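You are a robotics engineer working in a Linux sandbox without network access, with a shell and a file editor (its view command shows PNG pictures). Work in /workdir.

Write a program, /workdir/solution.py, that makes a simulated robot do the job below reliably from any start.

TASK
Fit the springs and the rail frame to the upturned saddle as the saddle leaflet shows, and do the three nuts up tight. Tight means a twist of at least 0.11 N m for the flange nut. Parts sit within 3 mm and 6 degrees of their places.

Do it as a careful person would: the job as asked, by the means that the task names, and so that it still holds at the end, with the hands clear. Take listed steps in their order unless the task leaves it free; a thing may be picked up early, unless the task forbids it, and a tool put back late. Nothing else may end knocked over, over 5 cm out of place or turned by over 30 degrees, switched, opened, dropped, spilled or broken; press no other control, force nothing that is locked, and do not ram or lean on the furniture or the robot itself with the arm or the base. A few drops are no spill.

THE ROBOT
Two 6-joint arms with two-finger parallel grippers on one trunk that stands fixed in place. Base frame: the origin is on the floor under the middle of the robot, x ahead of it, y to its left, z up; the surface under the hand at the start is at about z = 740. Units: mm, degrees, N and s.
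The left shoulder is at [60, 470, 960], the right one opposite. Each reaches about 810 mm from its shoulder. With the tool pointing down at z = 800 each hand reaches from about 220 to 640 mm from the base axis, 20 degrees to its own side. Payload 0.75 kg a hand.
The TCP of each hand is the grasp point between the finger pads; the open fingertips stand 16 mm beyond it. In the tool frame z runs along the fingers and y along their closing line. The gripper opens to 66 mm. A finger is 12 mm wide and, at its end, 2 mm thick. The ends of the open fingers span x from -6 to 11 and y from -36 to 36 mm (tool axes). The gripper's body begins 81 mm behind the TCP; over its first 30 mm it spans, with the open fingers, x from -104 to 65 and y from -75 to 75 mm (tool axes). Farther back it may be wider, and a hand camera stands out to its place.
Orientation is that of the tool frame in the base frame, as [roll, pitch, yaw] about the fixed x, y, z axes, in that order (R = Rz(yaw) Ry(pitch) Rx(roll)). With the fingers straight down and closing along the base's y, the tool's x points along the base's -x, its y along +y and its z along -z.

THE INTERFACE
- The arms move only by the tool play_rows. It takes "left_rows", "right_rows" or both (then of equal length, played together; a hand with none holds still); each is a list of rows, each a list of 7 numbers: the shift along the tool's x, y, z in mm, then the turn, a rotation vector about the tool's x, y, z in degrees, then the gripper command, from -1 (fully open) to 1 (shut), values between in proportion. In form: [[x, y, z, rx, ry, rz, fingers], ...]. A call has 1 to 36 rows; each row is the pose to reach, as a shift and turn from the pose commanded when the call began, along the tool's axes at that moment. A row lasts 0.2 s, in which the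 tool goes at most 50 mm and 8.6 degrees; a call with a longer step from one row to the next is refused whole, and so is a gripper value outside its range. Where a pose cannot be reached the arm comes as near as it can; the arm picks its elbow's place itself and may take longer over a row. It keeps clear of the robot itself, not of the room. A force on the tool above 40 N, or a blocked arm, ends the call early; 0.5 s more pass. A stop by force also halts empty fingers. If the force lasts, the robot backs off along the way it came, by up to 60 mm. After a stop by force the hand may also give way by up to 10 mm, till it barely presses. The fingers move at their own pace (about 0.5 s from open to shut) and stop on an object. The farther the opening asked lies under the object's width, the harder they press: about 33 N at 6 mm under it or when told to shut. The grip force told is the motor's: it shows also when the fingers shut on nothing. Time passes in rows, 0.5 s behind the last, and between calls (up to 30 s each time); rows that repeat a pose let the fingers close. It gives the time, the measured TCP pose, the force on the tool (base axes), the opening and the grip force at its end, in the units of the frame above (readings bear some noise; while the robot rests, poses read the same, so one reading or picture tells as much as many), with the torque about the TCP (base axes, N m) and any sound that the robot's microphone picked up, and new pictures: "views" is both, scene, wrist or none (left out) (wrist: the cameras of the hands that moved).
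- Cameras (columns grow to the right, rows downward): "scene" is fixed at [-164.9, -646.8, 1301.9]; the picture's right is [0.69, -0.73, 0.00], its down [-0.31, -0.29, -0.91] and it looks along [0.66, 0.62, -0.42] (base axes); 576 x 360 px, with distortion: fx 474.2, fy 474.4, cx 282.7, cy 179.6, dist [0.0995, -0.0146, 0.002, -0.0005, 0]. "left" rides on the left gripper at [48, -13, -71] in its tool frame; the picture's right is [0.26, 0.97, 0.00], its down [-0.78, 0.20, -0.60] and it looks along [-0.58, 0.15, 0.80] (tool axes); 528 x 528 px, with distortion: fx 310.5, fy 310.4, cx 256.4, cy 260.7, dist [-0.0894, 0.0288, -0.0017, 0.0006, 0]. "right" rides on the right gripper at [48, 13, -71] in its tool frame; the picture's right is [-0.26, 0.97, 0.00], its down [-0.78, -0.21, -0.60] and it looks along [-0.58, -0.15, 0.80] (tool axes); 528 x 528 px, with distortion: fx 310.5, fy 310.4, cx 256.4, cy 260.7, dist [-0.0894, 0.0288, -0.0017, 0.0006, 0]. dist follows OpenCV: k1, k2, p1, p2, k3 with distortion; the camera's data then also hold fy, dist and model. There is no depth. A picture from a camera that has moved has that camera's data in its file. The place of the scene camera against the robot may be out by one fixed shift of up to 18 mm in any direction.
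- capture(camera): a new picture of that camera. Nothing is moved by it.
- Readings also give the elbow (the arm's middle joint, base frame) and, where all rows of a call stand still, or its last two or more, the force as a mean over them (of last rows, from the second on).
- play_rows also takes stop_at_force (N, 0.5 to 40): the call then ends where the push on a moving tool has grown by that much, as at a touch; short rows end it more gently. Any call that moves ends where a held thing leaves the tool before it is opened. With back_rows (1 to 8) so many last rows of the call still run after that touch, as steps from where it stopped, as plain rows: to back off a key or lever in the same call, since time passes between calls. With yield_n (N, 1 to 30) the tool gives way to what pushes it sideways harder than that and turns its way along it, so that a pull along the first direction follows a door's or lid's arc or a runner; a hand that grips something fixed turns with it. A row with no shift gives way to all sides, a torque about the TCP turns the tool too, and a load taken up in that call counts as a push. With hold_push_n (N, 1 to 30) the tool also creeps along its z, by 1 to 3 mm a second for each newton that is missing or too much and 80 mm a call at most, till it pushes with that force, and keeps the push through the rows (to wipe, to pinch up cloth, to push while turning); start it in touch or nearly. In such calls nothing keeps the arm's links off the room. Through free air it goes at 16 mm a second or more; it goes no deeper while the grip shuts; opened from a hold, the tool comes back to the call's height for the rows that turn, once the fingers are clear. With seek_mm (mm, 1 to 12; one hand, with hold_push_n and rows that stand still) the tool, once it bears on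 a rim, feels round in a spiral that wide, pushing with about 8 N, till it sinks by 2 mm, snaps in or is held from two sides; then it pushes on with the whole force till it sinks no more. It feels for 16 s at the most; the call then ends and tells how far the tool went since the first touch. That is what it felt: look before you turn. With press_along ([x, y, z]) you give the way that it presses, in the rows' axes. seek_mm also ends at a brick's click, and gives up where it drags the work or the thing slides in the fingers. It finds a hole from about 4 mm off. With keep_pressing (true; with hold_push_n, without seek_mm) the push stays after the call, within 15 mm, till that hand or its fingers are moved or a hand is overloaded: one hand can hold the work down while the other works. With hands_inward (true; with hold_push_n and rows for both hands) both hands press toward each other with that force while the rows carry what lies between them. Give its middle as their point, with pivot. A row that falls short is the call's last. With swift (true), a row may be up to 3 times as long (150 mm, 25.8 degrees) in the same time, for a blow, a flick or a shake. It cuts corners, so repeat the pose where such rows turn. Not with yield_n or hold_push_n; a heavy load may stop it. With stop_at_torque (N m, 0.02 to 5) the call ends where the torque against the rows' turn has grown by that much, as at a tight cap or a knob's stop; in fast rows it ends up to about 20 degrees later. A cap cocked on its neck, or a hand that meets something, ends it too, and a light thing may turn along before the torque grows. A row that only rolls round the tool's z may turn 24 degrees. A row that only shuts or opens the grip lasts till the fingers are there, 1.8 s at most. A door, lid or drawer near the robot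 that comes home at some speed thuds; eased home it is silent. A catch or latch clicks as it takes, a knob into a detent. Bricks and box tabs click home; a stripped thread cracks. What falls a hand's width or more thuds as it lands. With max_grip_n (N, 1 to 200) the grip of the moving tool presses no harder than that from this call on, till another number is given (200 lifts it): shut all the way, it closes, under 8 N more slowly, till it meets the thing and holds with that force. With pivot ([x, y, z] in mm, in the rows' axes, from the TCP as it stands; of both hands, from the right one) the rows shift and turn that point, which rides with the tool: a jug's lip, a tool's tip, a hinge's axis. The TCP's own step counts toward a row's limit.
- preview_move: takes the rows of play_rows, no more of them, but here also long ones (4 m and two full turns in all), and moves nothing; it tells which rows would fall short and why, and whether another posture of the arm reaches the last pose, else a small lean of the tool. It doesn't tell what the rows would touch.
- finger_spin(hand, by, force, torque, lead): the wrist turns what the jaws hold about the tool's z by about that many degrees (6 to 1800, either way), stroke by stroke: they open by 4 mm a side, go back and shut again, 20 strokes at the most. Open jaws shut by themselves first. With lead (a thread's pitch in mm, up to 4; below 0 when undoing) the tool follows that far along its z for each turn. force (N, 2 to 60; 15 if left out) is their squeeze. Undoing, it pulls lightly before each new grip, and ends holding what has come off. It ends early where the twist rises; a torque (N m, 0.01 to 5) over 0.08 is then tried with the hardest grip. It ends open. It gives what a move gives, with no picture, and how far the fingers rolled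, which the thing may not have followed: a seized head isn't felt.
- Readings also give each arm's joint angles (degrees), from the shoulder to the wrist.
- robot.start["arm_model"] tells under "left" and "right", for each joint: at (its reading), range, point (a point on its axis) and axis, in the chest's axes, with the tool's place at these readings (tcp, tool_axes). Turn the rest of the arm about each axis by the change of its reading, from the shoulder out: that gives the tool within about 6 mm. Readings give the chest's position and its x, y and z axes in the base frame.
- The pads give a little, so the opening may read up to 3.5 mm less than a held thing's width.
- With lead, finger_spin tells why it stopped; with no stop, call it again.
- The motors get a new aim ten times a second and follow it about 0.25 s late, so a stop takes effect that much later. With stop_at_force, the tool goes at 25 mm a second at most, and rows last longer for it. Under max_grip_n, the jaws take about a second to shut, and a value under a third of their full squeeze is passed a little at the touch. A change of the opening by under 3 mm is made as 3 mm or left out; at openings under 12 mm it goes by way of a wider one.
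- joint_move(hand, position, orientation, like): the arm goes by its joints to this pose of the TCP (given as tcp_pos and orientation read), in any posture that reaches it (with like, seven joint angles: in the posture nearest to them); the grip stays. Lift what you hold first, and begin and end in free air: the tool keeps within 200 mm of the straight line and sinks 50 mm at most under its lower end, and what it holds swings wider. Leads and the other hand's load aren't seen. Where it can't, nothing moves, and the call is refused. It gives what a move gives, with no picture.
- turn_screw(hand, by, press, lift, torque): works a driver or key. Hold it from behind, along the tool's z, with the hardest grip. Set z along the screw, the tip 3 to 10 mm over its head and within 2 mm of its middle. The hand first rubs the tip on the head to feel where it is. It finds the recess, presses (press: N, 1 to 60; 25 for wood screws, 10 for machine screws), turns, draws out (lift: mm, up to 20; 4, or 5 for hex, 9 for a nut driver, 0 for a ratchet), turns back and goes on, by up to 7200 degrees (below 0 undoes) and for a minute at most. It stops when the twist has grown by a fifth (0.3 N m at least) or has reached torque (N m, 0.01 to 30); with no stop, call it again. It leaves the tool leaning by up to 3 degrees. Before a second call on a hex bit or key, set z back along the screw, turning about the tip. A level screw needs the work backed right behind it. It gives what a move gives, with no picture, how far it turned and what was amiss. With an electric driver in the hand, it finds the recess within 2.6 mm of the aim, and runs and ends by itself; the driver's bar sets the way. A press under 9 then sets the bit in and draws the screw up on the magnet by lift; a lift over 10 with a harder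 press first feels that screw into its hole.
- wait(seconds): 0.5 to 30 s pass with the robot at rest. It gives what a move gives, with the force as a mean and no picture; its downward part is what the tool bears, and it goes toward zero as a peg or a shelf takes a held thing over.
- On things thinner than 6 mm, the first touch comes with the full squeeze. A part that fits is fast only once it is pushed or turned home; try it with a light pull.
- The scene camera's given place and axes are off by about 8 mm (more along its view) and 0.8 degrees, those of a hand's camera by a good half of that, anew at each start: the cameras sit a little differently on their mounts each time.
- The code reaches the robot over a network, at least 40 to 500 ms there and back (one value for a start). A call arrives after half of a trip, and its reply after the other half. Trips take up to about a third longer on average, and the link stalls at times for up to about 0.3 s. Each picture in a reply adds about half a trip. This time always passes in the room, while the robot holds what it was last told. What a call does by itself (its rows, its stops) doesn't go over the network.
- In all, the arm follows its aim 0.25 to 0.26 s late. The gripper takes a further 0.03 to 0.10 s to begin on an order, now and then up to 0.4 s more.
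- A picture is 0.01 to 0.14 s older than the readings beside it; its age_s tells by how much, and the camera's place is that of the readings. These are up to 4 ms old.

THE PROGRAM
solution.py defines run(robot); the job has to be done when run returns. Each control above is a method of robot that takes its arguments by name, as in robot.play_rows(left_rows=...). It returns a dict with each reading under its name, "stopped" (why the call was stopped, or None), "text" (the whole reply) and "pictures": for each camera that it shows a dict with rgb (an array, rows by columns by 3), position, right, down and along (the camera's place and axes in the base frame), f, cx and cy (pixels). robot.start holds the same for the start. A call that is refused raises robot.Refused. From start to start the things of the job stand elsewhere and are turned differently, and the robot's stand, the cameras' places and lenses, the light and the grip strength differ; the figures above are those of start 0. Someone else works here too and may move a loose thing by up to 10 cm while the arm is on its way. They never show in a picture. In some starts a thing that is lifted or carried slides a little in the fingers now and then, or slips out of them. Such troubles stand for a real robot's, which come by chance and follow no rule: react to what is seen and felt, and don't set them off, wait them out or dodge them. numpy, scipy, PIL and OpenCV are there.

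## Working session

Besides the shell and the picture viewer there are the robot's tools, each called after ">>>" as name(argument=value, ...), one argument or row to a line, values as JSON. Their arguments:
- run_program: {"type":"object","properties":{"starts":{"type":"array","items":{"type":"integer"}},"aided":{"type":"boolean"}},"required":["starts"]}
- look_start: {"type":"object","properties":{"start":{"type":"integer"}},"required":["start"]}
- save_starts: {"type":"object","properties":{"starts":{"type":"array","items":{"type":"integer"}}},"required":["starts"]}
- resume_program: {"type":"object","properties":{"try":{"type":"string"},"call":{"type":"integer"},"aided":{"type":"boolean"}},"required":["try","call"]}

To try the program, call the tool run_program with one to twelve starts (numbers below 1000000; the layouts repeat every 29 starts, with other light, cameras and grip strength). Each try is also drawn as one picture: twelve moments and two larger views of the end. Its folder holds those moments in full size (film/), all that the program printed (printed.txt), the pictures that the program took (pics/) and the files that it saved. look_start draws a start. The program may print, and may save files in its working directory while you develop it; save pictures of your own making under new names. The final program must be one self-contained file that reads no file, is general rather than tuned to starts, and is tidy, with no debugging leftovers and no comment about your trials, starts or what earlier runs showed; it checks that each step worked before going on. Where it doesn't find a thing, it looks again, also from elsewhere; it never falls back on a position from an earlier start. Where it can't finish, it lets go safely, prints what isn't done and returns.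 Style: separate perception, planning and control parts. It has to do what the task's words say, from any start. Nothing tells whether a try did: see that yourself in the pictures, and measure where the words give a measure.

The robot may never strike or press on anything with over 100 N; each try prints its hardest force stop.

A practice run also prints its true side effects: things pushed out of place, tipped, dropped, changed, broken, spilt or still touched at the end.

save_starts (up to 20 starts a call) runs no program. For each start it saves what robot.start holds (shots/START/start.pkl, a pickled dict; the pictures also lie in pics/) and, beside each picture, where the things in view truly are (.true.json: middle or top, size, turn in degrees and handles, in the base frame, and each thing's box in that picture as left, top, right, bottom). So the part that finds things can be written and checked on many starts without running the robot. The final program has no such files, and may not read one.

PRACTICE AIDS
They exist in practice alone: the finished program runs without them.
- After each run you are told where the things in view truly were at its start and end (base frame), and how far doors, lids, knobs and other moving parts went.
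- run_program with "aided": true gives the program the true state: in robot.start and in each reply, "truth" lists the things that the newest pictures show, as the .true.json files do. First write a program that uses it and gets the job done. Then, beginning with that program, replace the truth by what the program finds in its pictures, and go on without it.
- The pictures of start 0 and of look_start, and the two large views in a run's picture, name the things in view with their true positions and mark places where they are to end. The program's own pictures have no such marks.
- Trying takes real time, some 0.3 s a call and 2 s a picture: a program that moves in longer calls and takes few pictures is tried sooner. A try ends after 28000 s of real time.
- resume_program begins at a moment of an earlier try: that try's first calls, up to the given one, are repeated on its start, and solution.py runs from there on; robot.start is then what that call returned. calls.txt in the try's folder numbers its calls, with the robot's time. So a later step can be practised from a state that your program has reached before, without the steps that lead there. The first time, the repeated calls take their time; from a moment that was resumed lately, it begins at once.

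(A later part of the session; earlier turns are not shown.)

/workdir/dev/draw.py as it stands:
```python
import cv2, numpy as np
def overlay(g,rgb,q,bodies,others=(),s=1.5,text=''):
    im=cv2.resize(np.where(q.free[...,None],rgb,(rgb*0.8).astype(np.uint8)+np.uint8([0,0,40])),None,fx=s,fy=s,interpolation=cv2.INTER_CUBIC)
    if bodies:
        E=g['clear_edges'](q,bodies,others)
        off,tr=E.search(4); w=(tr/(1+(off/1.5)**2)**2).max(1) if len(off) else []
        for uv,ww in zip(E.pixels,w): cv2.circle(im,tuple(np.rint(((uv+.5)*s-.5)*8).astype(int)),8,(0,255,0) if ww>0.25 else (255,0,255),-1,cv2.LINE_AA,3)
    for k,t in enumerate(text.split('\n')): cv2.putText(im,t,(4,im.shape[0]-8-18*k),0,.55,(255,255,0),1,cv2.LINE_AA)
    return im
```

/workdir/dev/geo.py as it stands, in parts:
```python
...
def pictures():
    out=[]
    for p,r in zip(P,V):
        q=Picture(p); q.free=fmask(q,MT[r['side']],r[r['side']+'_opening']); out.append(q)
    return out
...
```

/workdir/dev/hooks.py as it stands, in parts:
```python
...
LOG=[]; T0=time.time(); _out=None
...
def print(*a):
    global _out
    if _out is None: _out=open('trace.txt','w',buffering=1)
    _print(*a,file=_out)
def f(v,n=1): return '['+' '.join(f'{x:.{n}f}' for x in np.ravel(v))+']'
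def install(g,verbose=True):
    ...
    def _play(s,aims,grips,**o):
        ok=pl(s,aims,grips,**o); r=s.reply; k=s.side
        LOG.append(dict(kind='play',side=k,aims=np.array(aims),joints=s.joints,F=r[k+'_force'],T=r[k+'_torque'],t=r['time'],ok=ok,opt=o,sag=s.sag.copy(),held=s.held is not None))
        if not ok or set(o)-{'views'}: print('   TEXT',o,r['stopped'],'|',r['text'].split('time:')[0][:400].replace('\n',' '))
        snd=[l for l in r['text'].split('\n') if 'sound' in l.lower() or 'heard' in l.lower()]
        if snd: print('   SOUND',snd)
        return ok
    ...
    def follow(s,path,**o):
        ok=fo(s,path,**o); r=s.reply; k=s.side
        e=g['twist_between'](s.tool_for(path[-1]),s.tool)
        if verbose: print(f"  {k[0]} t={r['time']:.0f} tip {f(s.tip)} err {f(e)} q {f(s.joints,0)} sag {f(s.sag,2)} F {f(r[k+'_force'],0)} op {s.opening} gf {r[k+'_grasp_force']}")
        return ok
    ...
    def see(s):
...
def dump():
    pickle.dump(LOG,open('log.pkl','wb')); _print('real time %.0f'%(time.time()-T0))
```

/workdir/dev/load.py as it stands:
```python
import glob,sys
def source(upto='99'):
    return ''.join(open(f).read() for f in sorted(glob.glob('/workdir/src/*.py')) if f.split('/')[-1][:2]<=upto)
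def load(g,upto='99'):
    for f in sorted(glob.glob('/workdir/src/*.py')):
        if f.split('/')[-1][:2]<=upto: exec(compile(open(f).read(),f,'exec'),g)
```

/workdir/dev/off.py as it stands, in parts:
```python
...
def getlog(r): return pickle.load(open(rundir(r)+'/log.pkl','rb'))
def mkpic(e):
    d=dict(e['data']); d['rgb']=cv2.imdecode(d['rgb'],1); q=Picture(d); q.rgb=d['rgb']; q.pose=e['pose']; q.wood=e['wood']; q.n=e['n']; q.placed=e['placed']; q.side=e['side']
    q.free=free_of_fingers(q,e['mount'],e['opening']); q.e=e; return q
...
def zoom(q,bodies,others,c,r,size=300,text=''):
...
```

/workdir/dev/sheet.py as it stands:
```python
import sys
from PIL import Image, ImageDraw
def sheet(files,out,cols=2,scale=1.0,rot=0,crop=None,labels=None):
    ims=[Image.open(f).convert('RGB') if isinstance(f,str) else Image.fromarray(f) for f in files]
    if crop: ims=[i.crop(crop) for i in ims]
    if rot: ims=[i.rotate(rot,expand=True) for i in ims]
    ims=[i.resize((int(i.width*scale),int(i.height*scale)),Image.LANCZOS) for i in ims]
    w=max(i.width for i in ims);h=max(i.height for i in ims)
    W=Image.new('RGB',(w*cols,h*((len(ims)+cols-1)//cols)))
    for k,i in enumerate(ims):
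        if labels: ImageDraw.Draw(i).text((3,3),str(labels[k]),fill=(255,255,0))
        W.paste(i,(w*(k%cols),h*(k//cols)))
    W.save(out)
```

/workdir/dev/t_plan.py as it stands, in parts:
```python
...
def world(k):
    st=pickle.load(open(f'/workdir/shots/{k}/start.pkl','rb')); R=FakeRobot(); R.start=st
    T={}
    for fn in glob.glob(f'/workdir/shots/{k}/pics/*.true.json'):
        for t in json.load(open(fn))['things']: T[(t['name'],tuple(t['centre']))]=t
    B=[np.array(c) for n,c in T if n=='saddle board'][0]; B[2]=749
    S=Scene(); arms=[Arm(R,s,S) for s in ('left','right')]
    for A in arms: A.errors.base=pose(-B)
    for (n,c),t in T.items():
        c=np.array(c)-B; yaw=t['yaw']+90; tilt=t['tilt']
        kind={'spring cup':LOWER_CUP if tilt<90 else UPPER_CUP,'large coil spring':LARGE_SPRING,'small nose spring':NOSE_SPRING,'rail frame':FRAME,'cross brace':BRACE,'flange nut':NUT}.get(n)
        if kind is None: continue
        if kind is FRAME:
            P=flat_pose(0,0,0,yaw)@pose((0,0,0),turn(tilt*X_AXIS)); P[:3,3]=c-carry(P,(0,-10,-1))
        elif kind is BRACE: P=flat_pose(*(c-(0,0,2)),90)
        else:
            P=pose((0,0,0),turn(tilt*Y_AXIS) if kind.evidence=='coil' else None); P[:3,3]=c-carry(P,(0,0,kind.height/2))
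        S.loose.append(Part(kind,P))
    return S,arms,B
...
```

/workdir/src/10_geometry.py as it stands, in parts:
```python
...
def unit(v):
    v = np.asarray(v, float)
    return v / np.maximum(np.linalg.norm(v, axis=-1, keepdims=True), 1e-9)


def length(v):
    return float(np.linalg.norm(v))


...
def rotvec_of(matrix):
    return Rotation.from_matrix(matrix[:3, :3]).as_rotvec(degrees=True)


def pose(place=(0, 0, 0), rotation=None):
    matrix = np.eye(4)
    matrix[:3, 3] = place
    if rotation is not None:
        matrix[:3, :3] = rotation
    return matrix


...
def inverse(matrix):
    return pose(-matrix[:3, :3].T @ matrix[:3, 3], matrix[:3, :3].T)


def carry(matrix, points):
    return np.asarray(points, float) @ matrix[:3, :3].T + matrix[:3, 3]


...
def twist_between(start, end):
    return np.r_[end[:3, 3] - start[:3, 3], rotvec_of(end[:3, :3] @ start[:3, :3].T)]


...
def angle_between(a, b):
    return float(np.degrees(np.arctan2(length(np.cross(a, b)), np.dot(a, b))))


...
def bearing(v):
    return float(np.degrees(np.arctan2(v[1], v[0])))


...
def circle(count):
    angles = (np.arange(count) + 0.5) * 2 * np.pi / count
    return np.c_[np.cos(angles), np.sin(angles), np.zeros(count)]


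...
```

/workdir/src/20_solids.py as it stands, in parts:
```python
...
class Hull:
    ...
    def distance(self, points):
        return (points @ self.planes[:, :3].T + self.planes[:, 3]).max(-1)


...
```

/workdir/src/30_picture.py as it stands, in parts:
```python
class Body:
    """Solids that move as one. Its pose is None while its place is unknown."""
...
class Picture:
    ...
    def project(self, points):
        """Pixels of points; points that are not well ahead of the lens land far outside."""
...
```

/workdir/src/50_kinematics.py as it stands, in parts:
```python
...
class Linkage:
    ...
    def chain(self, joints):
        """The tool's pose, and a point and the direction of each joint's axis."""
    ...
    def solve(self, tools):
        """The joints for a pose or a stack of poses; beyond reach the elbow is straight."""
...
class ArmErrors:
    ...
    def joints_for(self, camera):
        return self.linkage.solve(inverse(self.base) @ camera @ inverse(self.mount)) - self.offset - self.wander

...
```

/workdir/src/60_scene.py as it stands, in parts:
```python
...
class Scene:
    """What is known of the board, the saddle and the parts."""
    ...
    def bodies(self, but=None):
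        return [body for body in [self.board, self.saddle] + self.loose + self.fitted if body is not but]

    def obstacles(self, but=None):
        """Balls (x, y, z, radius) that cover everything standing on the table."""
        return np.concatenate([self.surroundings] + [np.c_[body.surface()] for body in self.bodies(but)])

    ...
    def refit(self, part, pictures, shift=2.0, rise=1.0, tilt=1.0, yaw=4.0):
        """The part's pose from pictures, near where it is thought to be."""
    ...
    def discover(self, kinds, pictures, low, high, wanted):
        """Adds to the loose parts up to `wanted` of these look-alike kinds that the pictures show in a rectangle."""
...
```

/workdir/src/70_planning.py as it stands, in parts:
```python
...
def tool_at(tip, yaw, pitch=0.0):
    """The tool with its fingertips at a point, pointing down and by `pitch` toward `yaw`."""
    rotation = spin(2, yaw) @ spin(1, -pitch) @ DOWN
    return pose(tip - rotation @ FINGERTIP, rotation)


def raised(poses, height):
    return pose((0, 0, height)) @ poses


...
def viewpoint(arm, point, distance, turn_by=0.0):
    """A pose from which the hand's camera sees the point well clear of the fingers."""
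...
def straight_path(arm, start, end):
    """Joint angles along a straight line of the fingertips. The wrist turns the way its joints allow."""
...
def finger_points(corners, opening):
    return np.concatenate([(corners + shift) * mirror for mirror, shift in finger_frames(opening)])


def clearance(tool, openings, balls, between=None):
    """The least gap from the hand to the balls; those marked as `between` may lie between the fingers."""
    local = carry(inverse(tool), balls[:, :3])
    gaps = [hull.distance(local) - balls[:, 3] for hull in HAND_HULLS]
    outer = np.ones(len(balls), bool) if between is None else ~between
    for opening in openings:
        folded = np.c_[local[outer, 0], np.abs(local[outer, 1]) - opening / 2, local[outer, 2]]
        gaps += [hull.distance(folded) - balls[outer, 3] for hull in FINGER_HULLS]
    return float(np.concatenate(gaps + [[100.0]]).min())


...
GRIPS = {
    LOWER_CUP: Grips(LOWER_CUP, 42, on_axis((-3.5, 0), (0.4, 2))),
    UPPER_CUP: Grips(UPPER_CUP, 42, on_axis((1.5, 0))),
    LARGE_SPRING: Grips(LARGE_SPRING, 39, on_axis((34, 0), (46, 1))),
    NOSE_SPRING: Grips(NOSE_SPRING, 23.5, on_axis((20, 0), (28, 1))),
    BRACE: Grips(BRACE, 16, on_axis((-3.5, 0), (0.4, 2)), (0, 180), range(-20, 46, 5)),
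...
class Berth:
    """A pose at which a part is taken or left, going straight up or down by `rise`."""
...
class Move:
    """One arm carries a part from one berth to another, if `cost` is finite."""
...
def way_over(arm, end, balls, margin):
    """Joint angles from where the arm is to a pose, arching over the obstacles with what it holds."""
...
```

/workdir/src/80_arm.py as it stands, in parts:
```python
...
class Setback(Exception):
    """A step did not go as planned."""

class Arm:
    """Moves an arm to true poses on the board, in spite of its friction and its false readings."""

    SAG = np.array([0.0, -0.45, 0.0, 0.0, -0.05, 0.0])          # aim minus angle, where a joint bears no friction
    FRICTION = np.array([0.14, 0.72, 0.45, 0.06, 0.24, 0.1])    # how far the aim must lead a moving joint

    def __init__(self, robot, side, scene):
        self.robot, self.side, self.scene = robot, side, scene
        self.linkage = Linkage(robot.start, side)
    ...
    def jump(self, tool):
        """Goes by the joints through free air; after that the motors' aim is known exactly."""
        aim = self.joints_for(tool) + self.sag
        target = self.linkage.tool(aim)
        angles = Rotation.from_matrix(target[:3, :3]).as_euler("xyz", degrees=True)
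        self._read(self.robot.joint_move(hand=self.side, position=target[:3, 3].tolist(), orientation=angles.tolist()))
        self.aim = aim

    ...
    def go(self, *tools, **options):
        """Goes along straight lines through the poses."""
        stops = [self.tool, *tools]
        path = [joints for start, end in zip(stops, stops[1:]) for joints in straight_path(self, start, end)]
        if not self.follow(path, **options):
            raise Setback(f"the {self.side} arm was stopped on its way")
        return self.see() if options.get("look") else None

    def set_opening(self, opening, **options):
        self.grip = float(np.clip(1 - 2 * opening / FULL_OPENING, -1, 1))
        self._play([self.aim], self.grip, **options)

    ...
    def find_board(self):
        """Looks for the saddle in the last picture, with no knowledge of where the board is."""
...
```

```bash
cd /workdir && python3 - <<'E'
def sub(fn,a,b,n=1):
    s=open(fn).read(); assert a in s,(fn,a); open(fn,'w').write(s.replace(a,b,n))
sub('src/70_planning.py','''    """The least gap from the hand to the balls; those marked as `between` may lie between the fingers."""
    local = carry(inverse(tool), balls[:, :3])
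    gaps = [hull.distance(local) - balls[:, 3] for hull in HAND_HULLS]
    outer = np.ones(len(balls), bool) if between is None else ~between
''','''    """The least gap from the hand to the balls. The fingers ignore those under them or marked as `between`."""
    local = carry(inverse(tool), balls[:, :3])
    gaps = [hull.distance(local) - balls[:, 3] for hull in HAND_HULLS]
    lowest = carry(tool, finger_points(FINGER_CORNERS[0], openings[0]))[:, 2].min()
    outer = (balls[:, 2] + balls[:, 3] > lowest - 0.8) & ~between
''')
sub('src/70_planning.py','balls, between=None):','balls, between=np.False_):')
sub('dev/t_plan.py',"yaw=t['yaw']+90; tilt=t['tilt']","yaw=t.get('yaw',0)+90; tilt=t.get('tilt',0)")

sub('src/80_arm.py','''    def set_opening(''','''    def travel(self, tool, margin=20.0, **options):
        """Goes to a pose over whatever is in the way."""
        if not self.follow(way_over(self, tool, self.scene.obstacles(), margin), **options):
            raise Setback(f"the {self.side} arm was stopped on its way")
        return self.see() if options.get("look") else None

    def nudge(self, point, shift, twist=0.0):
        """Shifts a point of the hand a little sideways by the wrist alone, whose friction is least."""
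        _, points, axes = self.linkage.chain(self.joints + self.errors.offset)
        points, axes = carry(self.errors.base, points[3:]), axes[3:] @ self.errors.base[:3, :3].T
        slopes = np.c_[np.radians(np.cross(axes, point - points))[:, :2], axes[:, 2]].T
        change = np.r_[0, 0, 0, np.linalg.solve(slopes, np.r_[shift[:2], twist])]
        self.follow([self.joints, self.joints + change], look=True, learn=False)
        return self.see()

    def set_opening(''')
E
cat > src/85_handling.py <<'E'
# ======================================================================================
# Control: taking a part and putting it in its place
# ======================================================================================


class Handling:
    """One arm's work on one part, along a planned move."""

    def __init__(self, move, part):
        self.arm, self.scene, self.part, self.move = move.arm, move.arm.scene, part, move
        self.width = GRIPS[part.kind].width

    # ---- taking

    def take(self):
        arm, part = self.arm, self.part
        arm.grip = -1.0
        self._resight([arm.travel(raised(self._grip_pose(), 55), 30, look=True)], 4.0)
        arm.grip = grip_for(self.width + Berth.SLACK)
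        above = part.kind.height - carry(self.move.grip, FINGERTIP)[2] + 5 if part.kind.period <= 60 else 20
        self._resight([arm.go(raised(self._grip_pose(), min(above, 16)), step=15, look=True)], 1.5)
        target = self._grip_pose()
        for _ in range(3):
            arm.go(target, step=8)
            miss = twist_between(arm.tool, target)
            if length(miss[:3]) < 1.5:
                break
        arm.set_opening(0)
        self.scene.loose.remove(part)
        arm.held, arm.hold = part, inverse(arm.tool) @ part.pose
        arm.hold[1, 3] += inverse(self.move.grip)[1, 3] - arm.hold[1, 3]
        self._find_in_hand(arm.go(raised(arm.tool, 30), step=8, look=True))

    def _grip_pose(self):
        return self.part.pose @ self.move.grip

    def _resight(self, pictures, doubt):
        part = self.part
        fit = self.scene.refit(part, pictures, doubt, doubt / 2, 1.0 if part.kind is not FRAME else doubt / 2, doubt)
        if fit.share < part.kind.least_share:
            raise Setback(f"the {part.kind.name} is not where it was")
        part.pose = fit.pose

    def _find_in_hand(self, picture):
        arm = self.arm
        tool = picture.pose @ inverse(arm.mount)
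        where = tool @ arm.hold
        spread = np.kron(np.eye(2), tool[:3, :3]) * (1.5, 0.5, 1.5, 1.0, 3.0, 1.0)
        spread[:3] += np.radians(np.cross(spread[3:].T, where[:3, 3] - carry(tool, FINGERTIP))).T
        fit = fit_body(self.part.at(where), [picture], self.scene.bodies(), spread)
        if fit.share < 0.3:
            raise Setback(f"the {self.part.kind.name} is not in the hand")
        arm.hold = inverse(tool) @ fit.pose

    # ---- putting

    def _tool_for(self, height):
        return raised(self.move.goal, height) @ inverse(self.arm.hold)

    def align(self, height, tolerance):
        """Brings the part to a height over its place, and there into line with it."""
        arm, goal = self.arm, self.move.goal
        picture = arm.go(self._tool_for(height), step=10, look=True)
        for _ in range(4):
            self._find_in_hand(picture)
            where = arm.tool @ arm.hold
            miss = twist_between(where, raised(goal, height))
            self.note(miss)
            if length(miss[:2]) < tolerance and abs(miss[2]) < 2.5:
                break
            if length(miss[:2]) < 3 and abs(miss[2]) < 2.5:
                picture = arm.nudge(where[:3, 3], miss[:3], miss[5] if self.part.kind.period > 60 else 0.0)
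            else:
                picture = arm.go(self._tool_for(height), step=10, look=True)

    def note(self, miss):
        pass

    def let_go(self):
        arm, part = self.arm, self.part
        part.pose = arm.tool @ arm.hold
        arm.set_opening(self.width + Berth.SLACK)
        arm.held = None


E
python3 - <<'E'
def sub(fn,a,b,n=1):
    s=open(fn).read(); assert a in s,(fn,a); open(fn,'w').write(s.replace(a,b,n))
sub('/workdir/src/80_arm.py','self.grip = float(np.clip(1 - 2 * opening / FULL_OPENING, -1, 1))','self.grip = grip_for(opening)')
sub('/workdir/src/80_arm.py','class Arm:','''def grip_for(opening):
    return float(np.clip(1 - 2 * opening / FULL_OPENING, -1, 1))


class Arm:''')
E
cat >> dev/hooks.py <<'E'
import io
def _names(g):
    N={id(v):k for k,v in g.items() if isinstance(v,type) or type(v).__name__=='Kind'}
    for k,v in g.items():
        if type(v).__name__=='Kind': N[id(v.solids)]='solids:'+k
    return N
def checkpoint(g,robot,obj,name):
    N=_names(g); N[id(robot)]='robot'
    class P(pickle.Pickler):
        def persistent_id(s,o):
            if type(o).__name__=='Picture' or (isinstance(o,dict) and 'pictures' in o): return 'none'
            return N.get(id(o)) if not (isinstance(o,type) and o.__module__ in ('builtins','numpy')) else None
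    P(open(f'ck_{name}.pkl','wb')).dump(obj); print(f'CHECKPOINT {name} after call {CALLS[0]}')
def restore(g,robot,path):
    class U(pickle.Unpickler):
        def persistent_load(s,k): return robot if k=='robot' else None if k=='none' else g[k[7:]].solids if k.startswith('solids:') else g[k]
    return U(open(path,'rb')).load()
CALLS=[0]
class Counted:
    def __init__(s,r): s.r=r; s.start=r.start; s.Refused=r.Refused
    def __getattr__(s,k):
        fn=getattr(s.r,k)
        def call(**a):
            CALLS[0]+=1; return fn(**a)
        return call
def install2(g):
    H=g['Handling']; tb=g['twist_between']; inv=g['inverse']
    fb=g['fit_body']
    def fit_body(body,pictures,others,spread):
        ft=fb(body,pictures,others,spread)
        if len(pictures)==1 and sys._getframe(2).f_code.co_name!='discover':
            print(f"    fit({sys._getframe(1).f_code.co_name}) #{getattr(pictures[0],'n','?')} share {ft.share:.2f} n {ft.count} d {f(tb(body.pose,ft.pose))} at {f(ft.pose[:3,3])} tilt {f(ft.pose[:2,2]*57.3)} sd {f(np.sqrt(np.diag(ft.covariance)),2)}")
            LOG.append(dict(kind='fit',n=getattr(pictures[0],'n',None),pose=ft.pose,start=body.pose,name=[k for k,v in g.items() if type(v).__name__=='Kind' and v.solids is body.solids],share=ft.share))
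        return ft
    g['fit_body']=fit_body
    H.note=lambda s,miss: print(f'    MISS {f(miss,2)} hold {f(tb(inv(s.move.grip),s.arm.hold))}')
E
cat > dev/common.py <<'E'
# dev-only: survey and goals
def survey(robot):
    scene=Scene(); arms=[Arm(robot,s,scene) for s in ('left','right')]
    pics=[]
    for A,sg in zip(arms,(1,-1)): A.picture()
    arms[1].jump(tool_at(np.array([300,-380,990.]),0))
    for A,sg in zip(arms,(1,-1)):
        for k,(x,y) in enumerate([(450,40),(450,-80),(450,160)]):
            T=viewpoint(A,np.array([x,y,770.]),330) if sg>0 else viewpoint(A,np.array([*carry(inverse(arms[0].errors.base),(-25,20,0))[:2],770]),330,20*k)
            if k==0: A.jump(T); A._play([A.aim],A.grip,views='wrist')
            else: A.follow(straight_path(A,A.tool,T),look=True)
            if A.find_board(): break
        else: print('no board'); return
        pics.append(A.see())
        for x,y in [(-120,130),(70,130),(70,310),(-120,330)] if sg>0 else [(-120,-60),(80,-40),(70,-240),(-100,-300)]:
            T=viewpoint(A,np.array([x,y,10.]),300)
            if T is None: print('no view',x,y); continue
            pics.append(A.go(T,look=True))
        park(A)
    for kinds,cnt in (((FRAME,),1),((LARGE_SPRING,),2),((LOWER_CUP,UPPER_CUP),4),((BRACE,),1),((NOSE_SPRING,),1),((NUT,),3)):
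        for p in scene.discover(kinds,pics,scene.LOW,scene.HIGH,cnt): print('found',p.kind.name,f(p.pose[:3,3]),f(rotvec_of(p.pose),0))
    return scene,arms
def park(A):
    T=tool_at(carry(A.errors.base,(300,380*(1 if A.side=='left' else -1),990.)),0)
    if length(T[:3,3]-A.tool[:3,3])>30: A.grip=-1.0; A.travel(T,30)
def goals():
    G=[]; rear=STUD_TIPS[[1,0]]
    for kind,z in ((LOWER_CUP,28),(LARGE_SPRING,26.3),(UPPER_CUP,80.2)): G+=[(kind,pose((x,y,z)),tz-z) for x,y,tz in rear]
    G+=[(NOSE_SPRING,pose((0,-94.1,22.7)),59.3),(FRAME,pose((0,0,89.2)),23),(BRACE,pose((0,76,92.2)),20)]
    G+=[(NUT,pose((x,y,z-16)),16) for x,y,z in STUD_TIPS[[1,0,2]]]
    return G
def plan(scene,arms,kind,g,rise):
    opts=[]
    for p in [p for p in scene.loose if p.kind is kind]:
        src,tg=Berth(scene,p,p.pose,40,True),Berth(scene,p,scene.saddle.pose@g,rise+12,False)
        opts+=[(Move(A,src,tg),p) for A in arms]
    m,p=min(opts,key=lambda o:o[0].cost)
    T=m.goal@m.grip; U=p.pose@m.grip
    print(f'PLAN {kind.name} {m.arm.side} cost {m.cost:.1f} pitch {angle_between(T[:3,2],-Z_AXIS):.0f} yaw {bearing(-U[:3,0]):.0f}->{bearing(-T[:3,0]):.0f} from {f(p.pose[:3,3])}')
    for A in arms:
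        if A is not m.arm: park(A)
    return m,p
def resume(robot,path):
    scene,arms=hooks.restore(globals(),robot,path)
    for A in arms: A.reply=robot.start; A.finger_views=[None]*6
    return scene,arms
E
cat > solution.py <<'E'
import sys; sys.path.insert(0,'/workdir/dev')
import load; load.load(globals(),'89')
import hooks; from hooks import f, print
hooks.install(globals()); hooks.install2(globals()); exec(open('/workdir/dev/common.py').read())
def run(robot):
    try: main(hooks.Counted(robot))
    finally: hooks.dump()
def main(robot):
    scene,arms=survey(robot)
    hooks.checkpoint(globals(),robot,(scene,arms),'survey')
    for k,(kind,g,gate) in enumerate(goals()[:2]):
        m,p=plan(scene,arms,kind,g,gate); H=Handling(m,p); A=m.arm
        H.take()
        A.travel(H._tool_for(gate+18),12)
        H.align(gate+5,0.5)
        hooks.checkpoint(globals(),robot,(scene,arms),f'gate{k}')
        A.go(H._tool_for(gate-8),step=3,learn=False,look=True); H._find_in_hand(A.see())
        h=(A.tool@A.hold)[2,3]-m.goal[2,3]; print('HEIGHT',h,'gate',gate)
        if h>gate-3: 
            print('blocked'); return
        A.go(H._tool_for(0),step=10,learn=False,look=True)
        H.let_go(); p.pose=scene.saddle.pose@pose(g[:3,3]*(1,1,0)+(0,0,23.2)); scene.fitted.append(p)
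        q=A.go(raised(A.tool,40),step=15,look=True); scene.refit(p,[q],1.5,2,2)
        A.go(raised(A.tool,60))
        hooks.checkpoint(globals(),robot,(scene,arms),f'done{k}')
E
```

```text
(no output)
```

>>> run_program(
  starts=[0],
)

```text
start 0: the program ran to its end; ended at 87 s after 29 calls; force stops 0; side effects: sd seat is still touched; picture: runs/008_start0/film.png
truly, at the start (base frame, mm): spring cup middle [385.0, 200.0, 761.0], turned -90.0 degrees; spring cup middle [385.0, 340.0, 757.0], turned -90.0 degrees; large coil spring middle [301.0, 238.0, 770.0], turned 24.0 degrees; spring cup middle [460.0, 200.0, 761.0], turned -90.0 degrees; spring cup middle [460.0, 340.0, 757.0], turned -90.0 degrees; large coil spring middle [596.0, 147.0, 779.0], turned -131.0 degrees; small nose spring middle [609.0, -37.0, 769.0], turned -138.0 degrees; rail frame middle [400.0, -257.0, 764.0], turned 131.0 degrees; cross brace middle [550.0, 295.0, 760.0], turned -90.0 degrees; flange nut middle [555.0, -167.0, 762.0], turned -90.0 degrees; flange nut middle [555.0, -229.0, 762.0], turned -90.0 degrees; flange nut middle [555.0, -291.0, 762.0], turned -90.0 degrees; saddle top middle [455.0, 15.0, 805.0], turned -90.0 degrees; saddle board middle [480.0, 10.0, 764.0], turned -90.0 degrees
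truly, at the end (base frame, mm): spring cup middle [513.0, 89.0, 866.0], turned 90.0 degrees; spring cup middle [385.0, 340.0, 757.0], turned -90.0 degrees; large coil spring middle [301.0, 238.0, 770.0], turned 24.0 degrees; spring cup middle [460.0, 200.0, 761.0], turned -90.0 degrees; spring cup middle [460.0, 340.0, 757.0], turned -90.0 degrees; large coil spring middle [596.0, 147.0, 779.0], turned -131.0 degrees; small nose spring middle [609.0, -37.0, 769.0], turned -138.0 degrees; rail frame middle [400.0, -257.0, 764.0], turned 131.0 degrees; cross brace middle [550.0, 295.0, 760.0], turned -90.0 degrees; flange nut middle [555.0, -167.0, 762.0], turned -90.0 degrees; flange nut middle [555.0, -229.0, 762.0], turned -90.0 degrees; flange nut middle [555.0, -291.0, 762.0], turned -90.0 degrees; saddle top middle [455.0, 14.0, 805.0], turned -90.0 degrees; saddle board middle [480.0, 10.0, 764.0], turned -90.0 degrees; orange t-shirt middle [787.0, 65.0, 766.0], its own corners (two of the hem, then the upper outer ends) [[764.0, 120.0, 746.0], [811.0, 95.0, 742.0], [753.0, 56.0, 741.0], [933.0, 67.0, 747.0]], the middle of its top edge [825.0, 26.0, 742.0], 20% lying open; folded orange t-shirt middle [775.0, 292.0, 771.0], turned -89.0 degrees
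real time 109
```

```bash
cd /workdir && sed -n '/found rail/,$p' runs/008_start0/trace.txt | cut -c1-200; ls runs/008_start0/ov; cat > dev/ov.py <<'E'
import sys,glob; sys.path.insert(0,'/workdir/dev')
from sheet import sheet
r=sorted(glob.glob(f'/workdir/runs/{sys.argv[1]}*'))[-1]; ns=[int(a) for a in sys.argv[2:]]
sheet([f'{r}/ov/{n:03d}.jpg' for n in ns],'/workdir/tmp/a.png',cols=min(3,len(ns)),scale=0.65 if len(ns)>2 else 0.9)
E
python3 dev/ov.py 008 10 11 12 13 14 15
```

```text
found rail frame [-73.6 -274.6 15.3] [-4 12 -139]
found large spring [-178.9 227.8 -8.8] [0 -0 -0]
found large spring [116.2 138.3 2.1] [1 -1 -0]
found lower spring cup [-95.2 190.0 9.0] [-2 3 -0]
found upper spring cup [-95.2 329.9 4.0] [-1 -0 -0]
found upper spring cup [-19.9 330.1 3.6] [-0 1 0]
found lower spring cup [-19.7 190.1 8.0] [-2 1 0]
found cross brace [70.5 285.5 9.7] [3 3 90]
found nose spring [129.3 -46.4 0.2] [0 0 0]
found flange nut [75.2 -239.1 8.7] [3 -0 -0]
found flange nut [75.4 -301.4 6.7] [-2 4 1]
found flange nut [74.8 -177.3 8.0] [-4 4 3]
CHECKPOINT survey after call 15
PLAN lower spring cup left cost 1.4 pitch 20 yaw -166->15 from [-95.2 190.0 9.0]
  l t=59 tip [-93.6 190.9 56.2] err [1.7 1.0 -6.2 0.1 0.2 -0.1] q [-31 -44 78 -19 71 142] sag [-0.09 -1.18 -0.20 -0.05 0.13 -0.05] F [5 -3 -0] op 66.1 gf 0.1
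  see#10 left share 0.70 n 178 d [0.5 -0.8 -0.3 0.3 0.0 -0.2] |u| 0.7 sd [0.48 0.34 0.33] wood 0.29
    fit(refit) #10 share 0.65 n 66 d [-0.1 0.1 -1.3 0.3 -0.7 -0.0] at [-95.3 190.1 7.7] tilt [2.0 1.8] sd [0.40 0.23 0.54 0.80 0.81 0.00]
  l t=62 tip [-96.5 191.5 20.9] err [-1.1 1.3 -0.8 0.3 0.3 -0.1] q [-31 -41 80 -20 66 144] sag [-0.10 -1.28 -0.25 -0.24 -0.12 -0.01] F [4 -0 -3] op 54.0 gf 0.0
  see#11 left share 0.65 n 121 d [0.5 0.2 -0.3 0.0 -0.0 -0.0] |u| 0.9 sd [0.21 0.26 0.30] wood 0.28
    fit(refit) #11 share 0.67 n 78 d [0.0 -0.1 0.3 1.0 -1.4 -0.0] at [-95.3 190.0 7.9] tilt [0.6 0.8] sd [0.29 0.18 0.31 0.58 0.55 0.00]
  l t=64 tip [-95.8 189.4 6.8] err [-0.5 -0.5 0.4 -0.0 -0.1 0.1] q [-32 -40 81 -19 62 143] sag [-0.00 -1.11 -0.44 -0.21 0.07 0.13] F [5 -3 -2] op 54.0 gf 0.0
  l t=68 tip [-94.2 188.1 37.4] err [1.5 -1.0 0.4 -0.2 -0.2 0.1] q [-32 -44 81 -19 66 142] sag [-0.00 -1.18 -0.17 -0.16 0.14 0.15] F [8 -4 -3] op 39.8 gf 33.0
  see#12 left share 0.86 n 63 d [-0.1 0.1 0.6 -0.0 -0.0 0.0] |u| 0.9 sd [0.30 0.30 0.34] wood 0.29
    fit(_find_in_hand) #12 share 0.74 n 62 d [-0.2 -0.2 0.0 0.4 -0.6 0.0] at [-93.8 188.2 39.0] tilt [-0.2 0.7] sd [0.43 0.25 0.44 0.50 0.66 1.00]
  l t=76 tip [33.8 79.7 126.0] err [-1.3 -0.3 -2.7 0.2 0.6 -0.0] q [-46 -33 42 17 71 -65] sag [0.02 -1.57 0.15 0.19 -0.30 -0.04] F [9 -9 1] op 39.8 gf 33.3
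  l t=78 tip [33.8 81.2 113.7] err [-1.6 1.2 -2.6 0.2 0.3 -0.1] q [-46 -33 44 18 69 -66] sag [0.02 -1.43 -0.54 0.30 -0.06 -0.09] F [-0 -0 -2] op 39.8 gf 33.0
  see#13 left share 0.79 n 295 d [1.0 -0.1 -0.8 0.0 0.0 0.2] |u| 1.0 sd [0.38 0.22 0.33] wood 0.29
    fit(_find_in_hand) #13 share 0.63 n 62 d [0.1 0.1 0.0 0.4 -0.4 -0.0] at [34.3 81.2 113.9] tilt [-0.0 -0.6] sd [0.50 0.26 0.52 0.54 0.74 1.00]
    MISS [0.65 -1.16 3.33 -0.57 0.02 -0.08] hold [0.5 0.2 0.5 0.1 0.1 0.0]
  l t=80 tip [36.5 79.7 116.0] err [1.1 -0.2 -0.2 0.1 -0.2 0.0] q [-46 -33 43 17 69 -66] sag [0.04 -1.66 -0.22 0.02 -0.06 -0.01] F [10 -11 -0] op 39.8 gf 33.2
  see#14 left share 0.79 n 286 d [0.2 -0.1 -0.0 -0.1 0.0 0.0] |u| 0.8 sd [0.30 0.18 0.29] wood 0.29
    fit(_find_in_hand) #14 share 0.70 n 62 d [0.3 -0.0 -0.4 -0.6 -0.2 -0.0] at [36.6 79.7 116.6] tilt [-0.4 0.5] sd [0.45 0.25 0.46 0.49 0.71 1.00]
    MISS [-1.65 0.32 0.63 0.51 0.44 -0.03] hold [0.4 0.1 1.0 0.6 0.1 -0.2]
  l t=81 tip [35.2 80.7 115.6] err [0.1 0.7 0.1 0.1 -0.1 0.1] q [-46 -33 44 17 69 -66] sag [0.04 -1.66 -0.22 0.02 -0.06 -0.01] F [-2 2 -3] op 39.8 gf 33.8
  see#15 left share 0.77 n 296 d [0.0 0.2 -0.1 0.0 0.0 0.0] |u| 0.5 sd [0.26 0.16 0.27] wood 0.29
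    fit(_find_in_hand) #15 share 0.72 n 62 d [0.1 0.0 -0.1 -0.1 -0.1 -0.0] at [35.2 81.0 116.1] tilt [-0.2 0.4] sd [0.45 0.25 0.47 0.49 0.70 1.00]
    MISS [-0.25 -0.98 1.13 0.36 0.20 -0.17] hold [0.3 0.1 1.1 0.8 -0.0 -0.2]
  l t=83 tip [34.5 79.2 115.2] err [-0.5 -0.6 -0.2 -0.2 0.1 0.1] q [-46 -33 44 17 69 -66] sag [0.04 -1.66 -0.22 0.02 -0.06 -0.01] F [7 -6 -1] op 39.8 gf 32.9
  see#16 left share 0.78 n 296 d [0.0 -0.1 -0.1 -0.0 0.0 -0.0] |u| 0.5 sd [0.24 0.15 0.26] wood 0.29
    fit(_find_in_hand) #16 share 0.70 n 62 d [0.1 0.0 -0.1 0.2 -0.0 -0.0] at [34.6 79.4 115.6] tilt [-0.0 0.6] sd [0.45 0.25 0.47 0.49 0.69 1.00]
    MISS [0.41 0.64 1.63 0.64 0.03 -0.20] hold [0.3 0.1 1.1 0.6 -0.1 -0.2]
  l t=84 tip [34.4 80.2 114.8] err [-0.5 0.4 -0.6 0.0 0.2 -0.0] q [-46 -33 44 17 69 -66] sag [0.04 -1.66 -0.22 0.02 -0.06 -0.01] F [4 -5 -1] op 39.8 gf 32.7
  see#17 left share 0.77 n 298 d [0.1 -0.1 -0.0 -0.0 -0.0 -0.0] |u| 0.5 sd [0.22 0.15 0.25] wood 0.29
CHECKPOINT gate0 after call 28
  l t=87 tip [35.0 79.2 110.4] err [-0.0 -0.5 6.5 -0.4 -0.4 0.0] q [-46 -33 44 17 68 -66] sag [0.04 -1.66 -0.22 0.02 -0.06 -0.01] F [-2 2 1] op 39.8 gf 33.0
  see#18 left share 0.78 n 291 d [-0.2 0.3 0.1 0.1 0.0 0.0] |u| 0.9 sd [0.22 0.15 0.27] wood 0.29
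  see#19 left share 0.78 n 291 d [-0.0 -0.0 0.0 0.0 -0.0 0.0] |u| 0.2 sd [0.19 0.12 0.21] wood 0.29
    fit(_find_in_hand) #19 share 0.75 n 62 d [-0.0 0.0 -0.0 -0.1 0.1 0.0] at [34.9 79.7 110.9] tilt [-0.3 0.4] sd [0.46 0.25 0.48 0.48 0.69 1.00]
HEIGHT 82.88226239280371 gate 84.2
blocked
000.jpg
001.jpg
002.jpg
003.jpg
004.jpg
005.jpg
006.jpg
007.jpg
008.jpg
009.jpg
010.jpg
011.jpg
012.jpg
013.jpg
014.jpg
015.jpg
016.jpg
017.jpg
018.jpg
019.jpg
```

View /workdir/tmp/a.png

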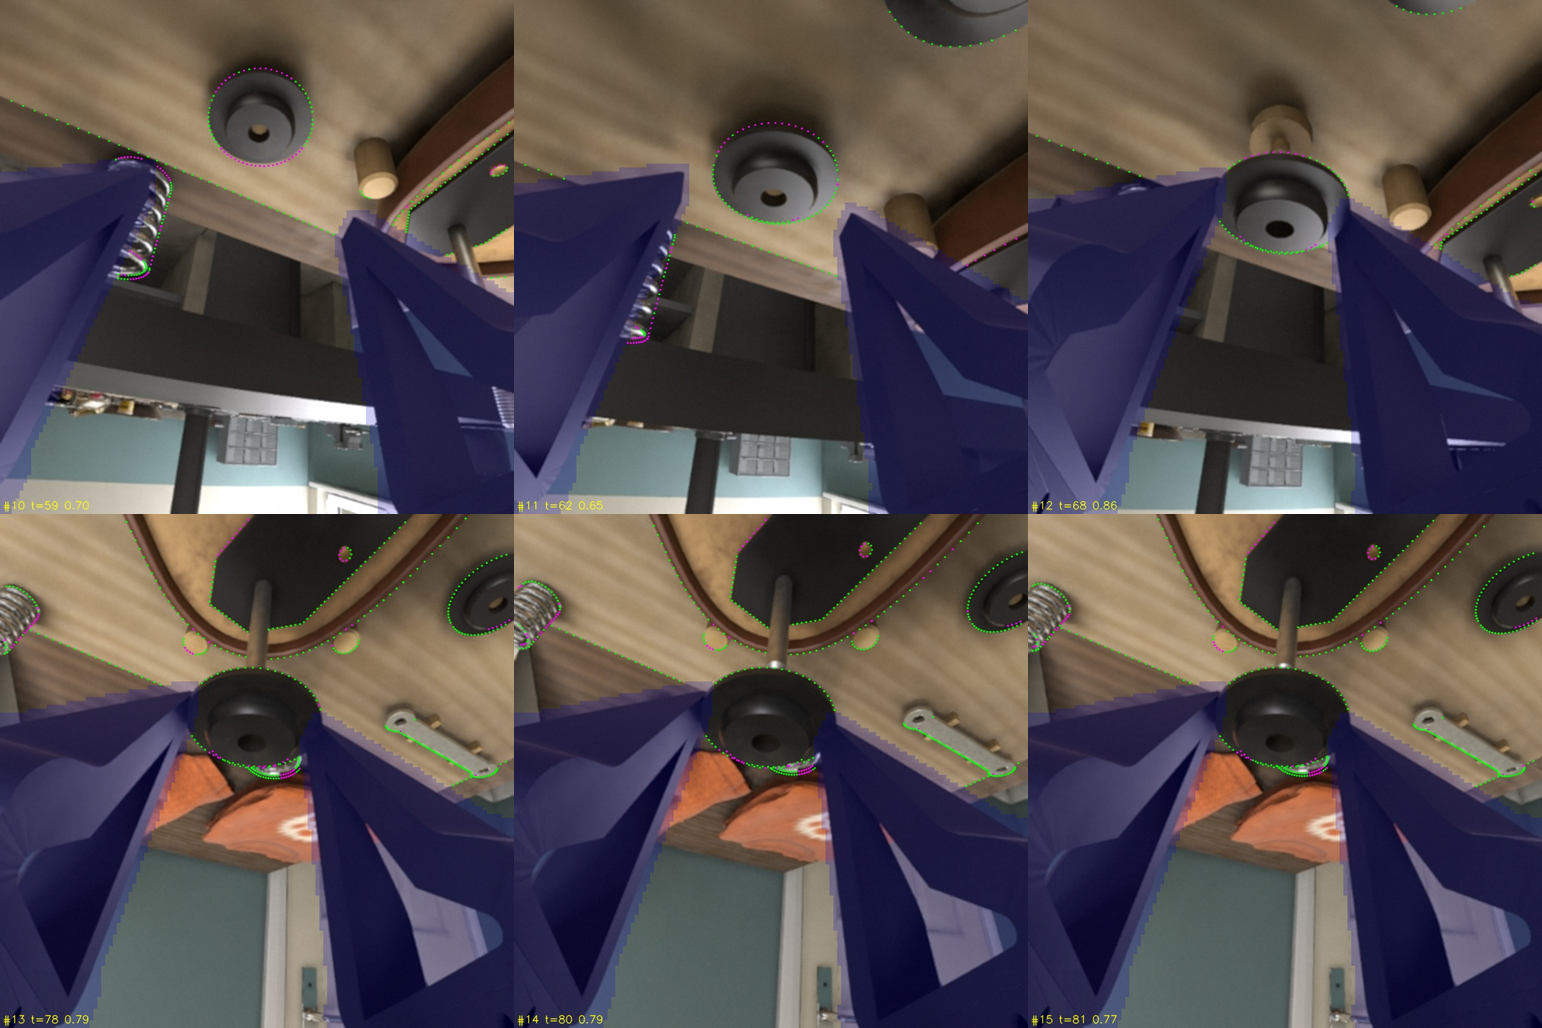

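```bash
cd /workdir && cat > dev/t_zoomfit.py <<'E'
from off import *
r=sys.argv[1]; ns=[int(a) for a in sys.argv[2:]]; L=getlog(r); Q={e['n']:e for e in L if e['kind']=='see'}; ims=[]
for e in L:
    if e['kind']=='fit' and e['n'] in ns and e['name']:
        q=mkpic(Q[e['n']]); k=globals()[e['name'][0]]; b=Body(k.solids,e['pose']); c=carry(b.pose,(0,0,k.height/2))
        ims.append(zoom(q,[b],[],c,max(k.radius,k.height/2)*1.35,500,f"{e['share']:.2f}"))
sheet(ims,'/workdir/tmp/a.png',cols=3)
E
python3 dev/t_zoomfit.py 008 10 11 12 14 16 19
```

```text
(no output)
```

View /workdir/tmp/a.png

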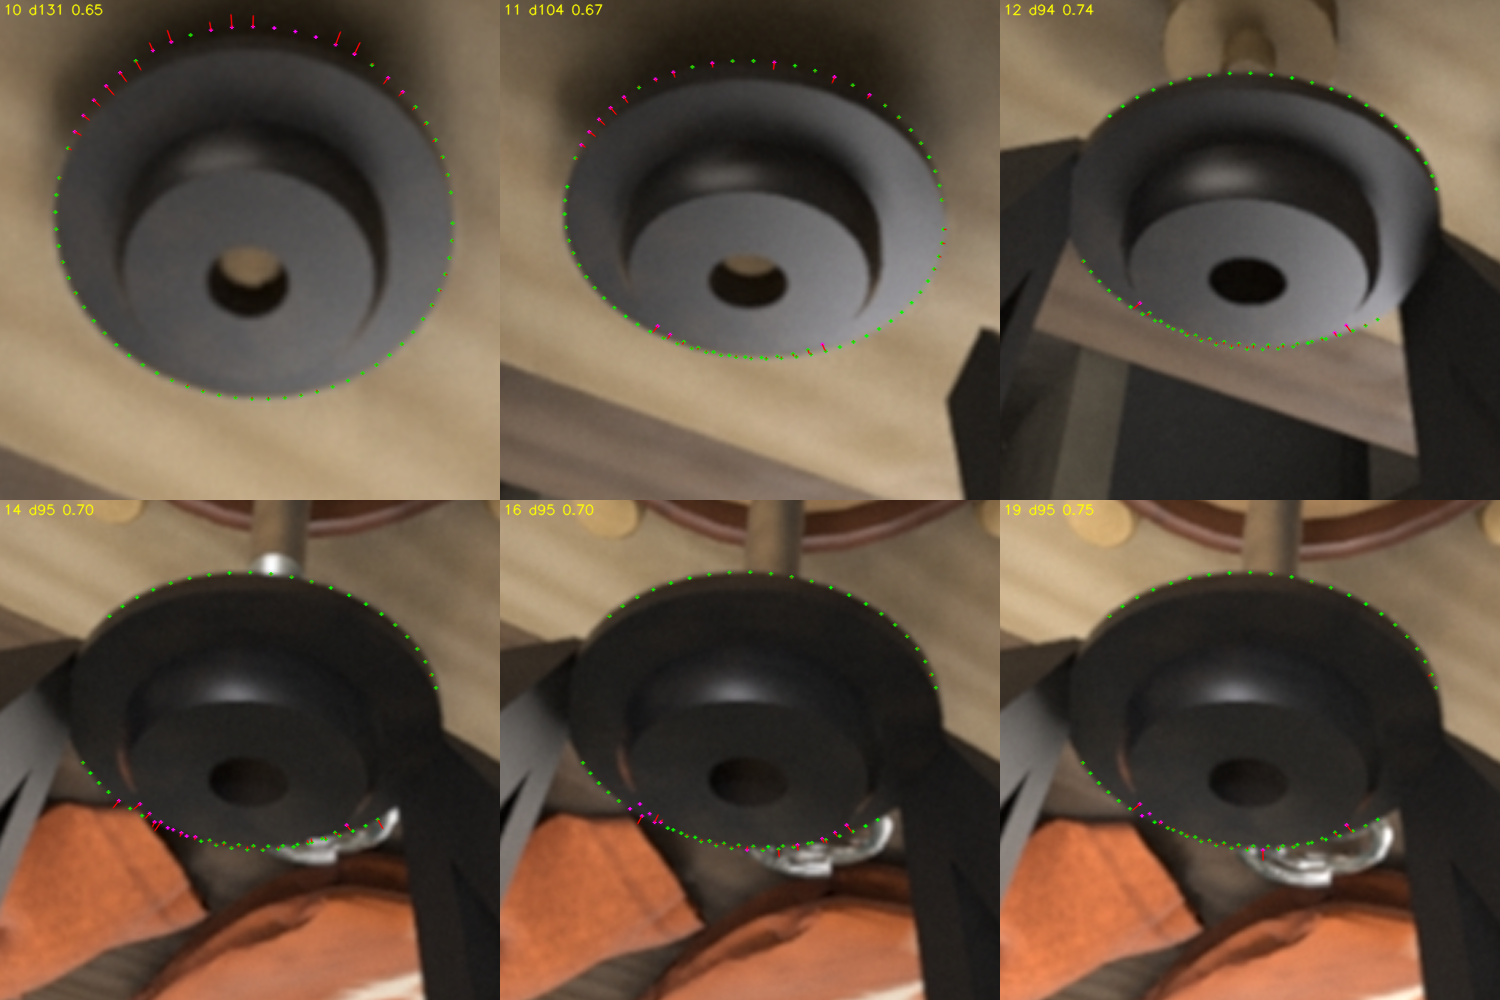

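```bash
cd /workdir && cat > dev/t_ring.py <<'E'
from off import *
# polar unwrap of brightness on horizontal planes, to read radii/heights
def rings(q,P,items,size=700,r=28):
    c=carry(P,(0,0,4)); d=length(q.eye-c); u=q.project(c); s=size/(2*310*r/d)
    M=np.array([[s,0,size/2-s*u[0]],[0,s,size/2-s*u[1]]]); im=cv2.warpAffine(np.clip(q.rgb*1.5,0,255).astype(np.uint8),M,(size,size),flags=cv2.INTER_CUBIC)
    for rad,z in items:
        for p in q.project(carry(P,circle(48)*rad+z*Z_AXIS)): cv2.circle(im,tuple(np.rint(M@np.r_[p,1]*8).astype(int)),9,(0,255,0),-1,cv2.LINE_AA,3)
    return im
Ps=pics('008',(10,11))
sheet([rings(q,pose((-95,190,8)),[(21,0),(21,3),(14.3,3),(12.5,9),(4.5,9)]) for q in Ps],'/workdir/tmp/a.png',cols=2)
E
python3 dev/t_ring.py
cat > solution.py <<'E'
import sys; sys.path.insert(0,'/workdir/dev')
import load; load.load(globals(),'89')
import hooks; from hooks import f, print
hooks.install(globals()); hooks.install2(globals()); exec(open('/workdir/dev/common.py').read())
def run(robot):
    try: main(hooks.Counted(robot))
    finally: hooks.dump()
def main(robot):
    scene,arms=resume(robot,'/workdir/runs/008_start0/ck_gate0.pkl'); A=arms[0]
    def rep(tag): print(tag,'t',A.reply['time'],'cup',f((A.tool@A.hold)[:3,3]),'aim-q',f(A.aim-A.joints,2),'F',A.reply['left_force'])
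    rep('start')
    R=A.linkage.tool(A.aim); d=A.linkage.tool(A.joints_for(raised(A.tool,-40)))[:3,3]-A.linkage.tool(A.joints)[:3,3]
    A._play([A.aim]*3,A.grip,hold_push_n=5,seek_mm=4,press_along=(R[:3,:3].T@unit(d)).tolist(),views='wrist'); print(A.reply['text']); rep('seek'); A.see(); rep('seen')
    for k in range(2):
        A._play([A.aim]*5,A.grip); rep('still')
    A._play([A.aim],A.grip,views='wrist'); A.see(); rep('seen')
E
cat runs/008_start0/calls.txt | tail -5
```

```text
25 79.6 s play_rows
26 81.1 s play_rows
27 82.7 s play_rows
28 84.3 s play_rows
29 86.9 s play_rows
```

>>> resume_program(
  try="008_start0",
  call=28,
)

```text
start 0: the program ran to its end; ended at 97 s after 4 calls; force stops 0; side effects: sd seat is still touched; picture: runs/009_start0/film.png
truly, at the start (base frame, mm): spring cup middle [385.0, 200.0, 761.0], turned -90.0 degrees; spring cup middle [385.0, 340.0, 757.0], turned -90.0 degrees; large coil spring middle [301.0, 238.0, 770.0], turned 24.0 degrees; spring cup middle [460.0, 200.0, 761.0], turned -90.0 degrees; spring cup middle [460.0, 340.0, 757.0], turned -90.0 degrees; large coil spring middle [596.0, 147.0, 779.0], turned -131.0 degrees; small nose spring middle [609.0, -37.0, 769.0], turned -138.0 degrees; rail frame middle [400.0, -257.0, 764.0], turned 131.0 degrees; cross brace middle [550.0, 295.0, 760.0], turned -90.0 degrees; flange nut middle [555.0, -167.0, 762.0], turned -90.0 degrees; flange nut middle [555.0, -229.0, 762.0], turned -90.0 degrees; flange nut middle [555.0, -291.0, 762.0], turned -90.0 degrees; saddle top middle [455.0, 15.0, 805.0], turned -90.0 degrees; saddle board middle [480.0, 10.0, 764.0], turned -90.0 degrees
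truly, at the end (base frame, mm): spring cup middle [516.0, 89.0, 846.0], turned 90.0 degrees; spring cup middle [385.0, 340.0, 757.0], turned -90.0 degrees; large coil spring middle [301.0, 238.0, 770.0], turned 24.0 degrees; spring cup middle [460.0, 200.0, 761.0], turned -90.0 degrees; spring cup middle [460.0, 340.0, 757.0], turned -90.0 degrees; large coil spring middle [596.0, 147.0, 779.0], turned -131.0 degrees; small nose spring middle [609.0, -37.0, 769.0], turned -138.0 degrees; rail frame middle [400.0, -257.0, 764.0], turned 131.0 degrees; cross brace middle [550.0, 295.0, 760.0], turned -90.0 degrees; flange nut middle [555.0, -167.0, 762.0], turned -90.0 degrees; flange nut middle [555.0, -229.0, 762.0], turned -90.0 degrees; flange nut middle [555.0, -291.0, 762.0], turned -90.0 degrees; saddle top middle [455.0, 15.0, 805.0], turned -90.0 degrees; saddle board middle [480.0, 10.0, 764.0], turned -90.0 degrees; orange t-shirt middle [787.0, 65.0, 766.0], its own corners (two of the hem, then the upper outer ends) [[764.0, 120.0, 746.0], [811.0, 95.0, 742.0], [753.0, 56.0, 741.0], [933.0, 67.0, 747.0]], the middle of its top edge [825.0, 26.0, 742.0], 20% lying open; folded orange t-shirt middle [775.0, 292.0, 771.0], turned -89.0 degrees
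real time 101
```

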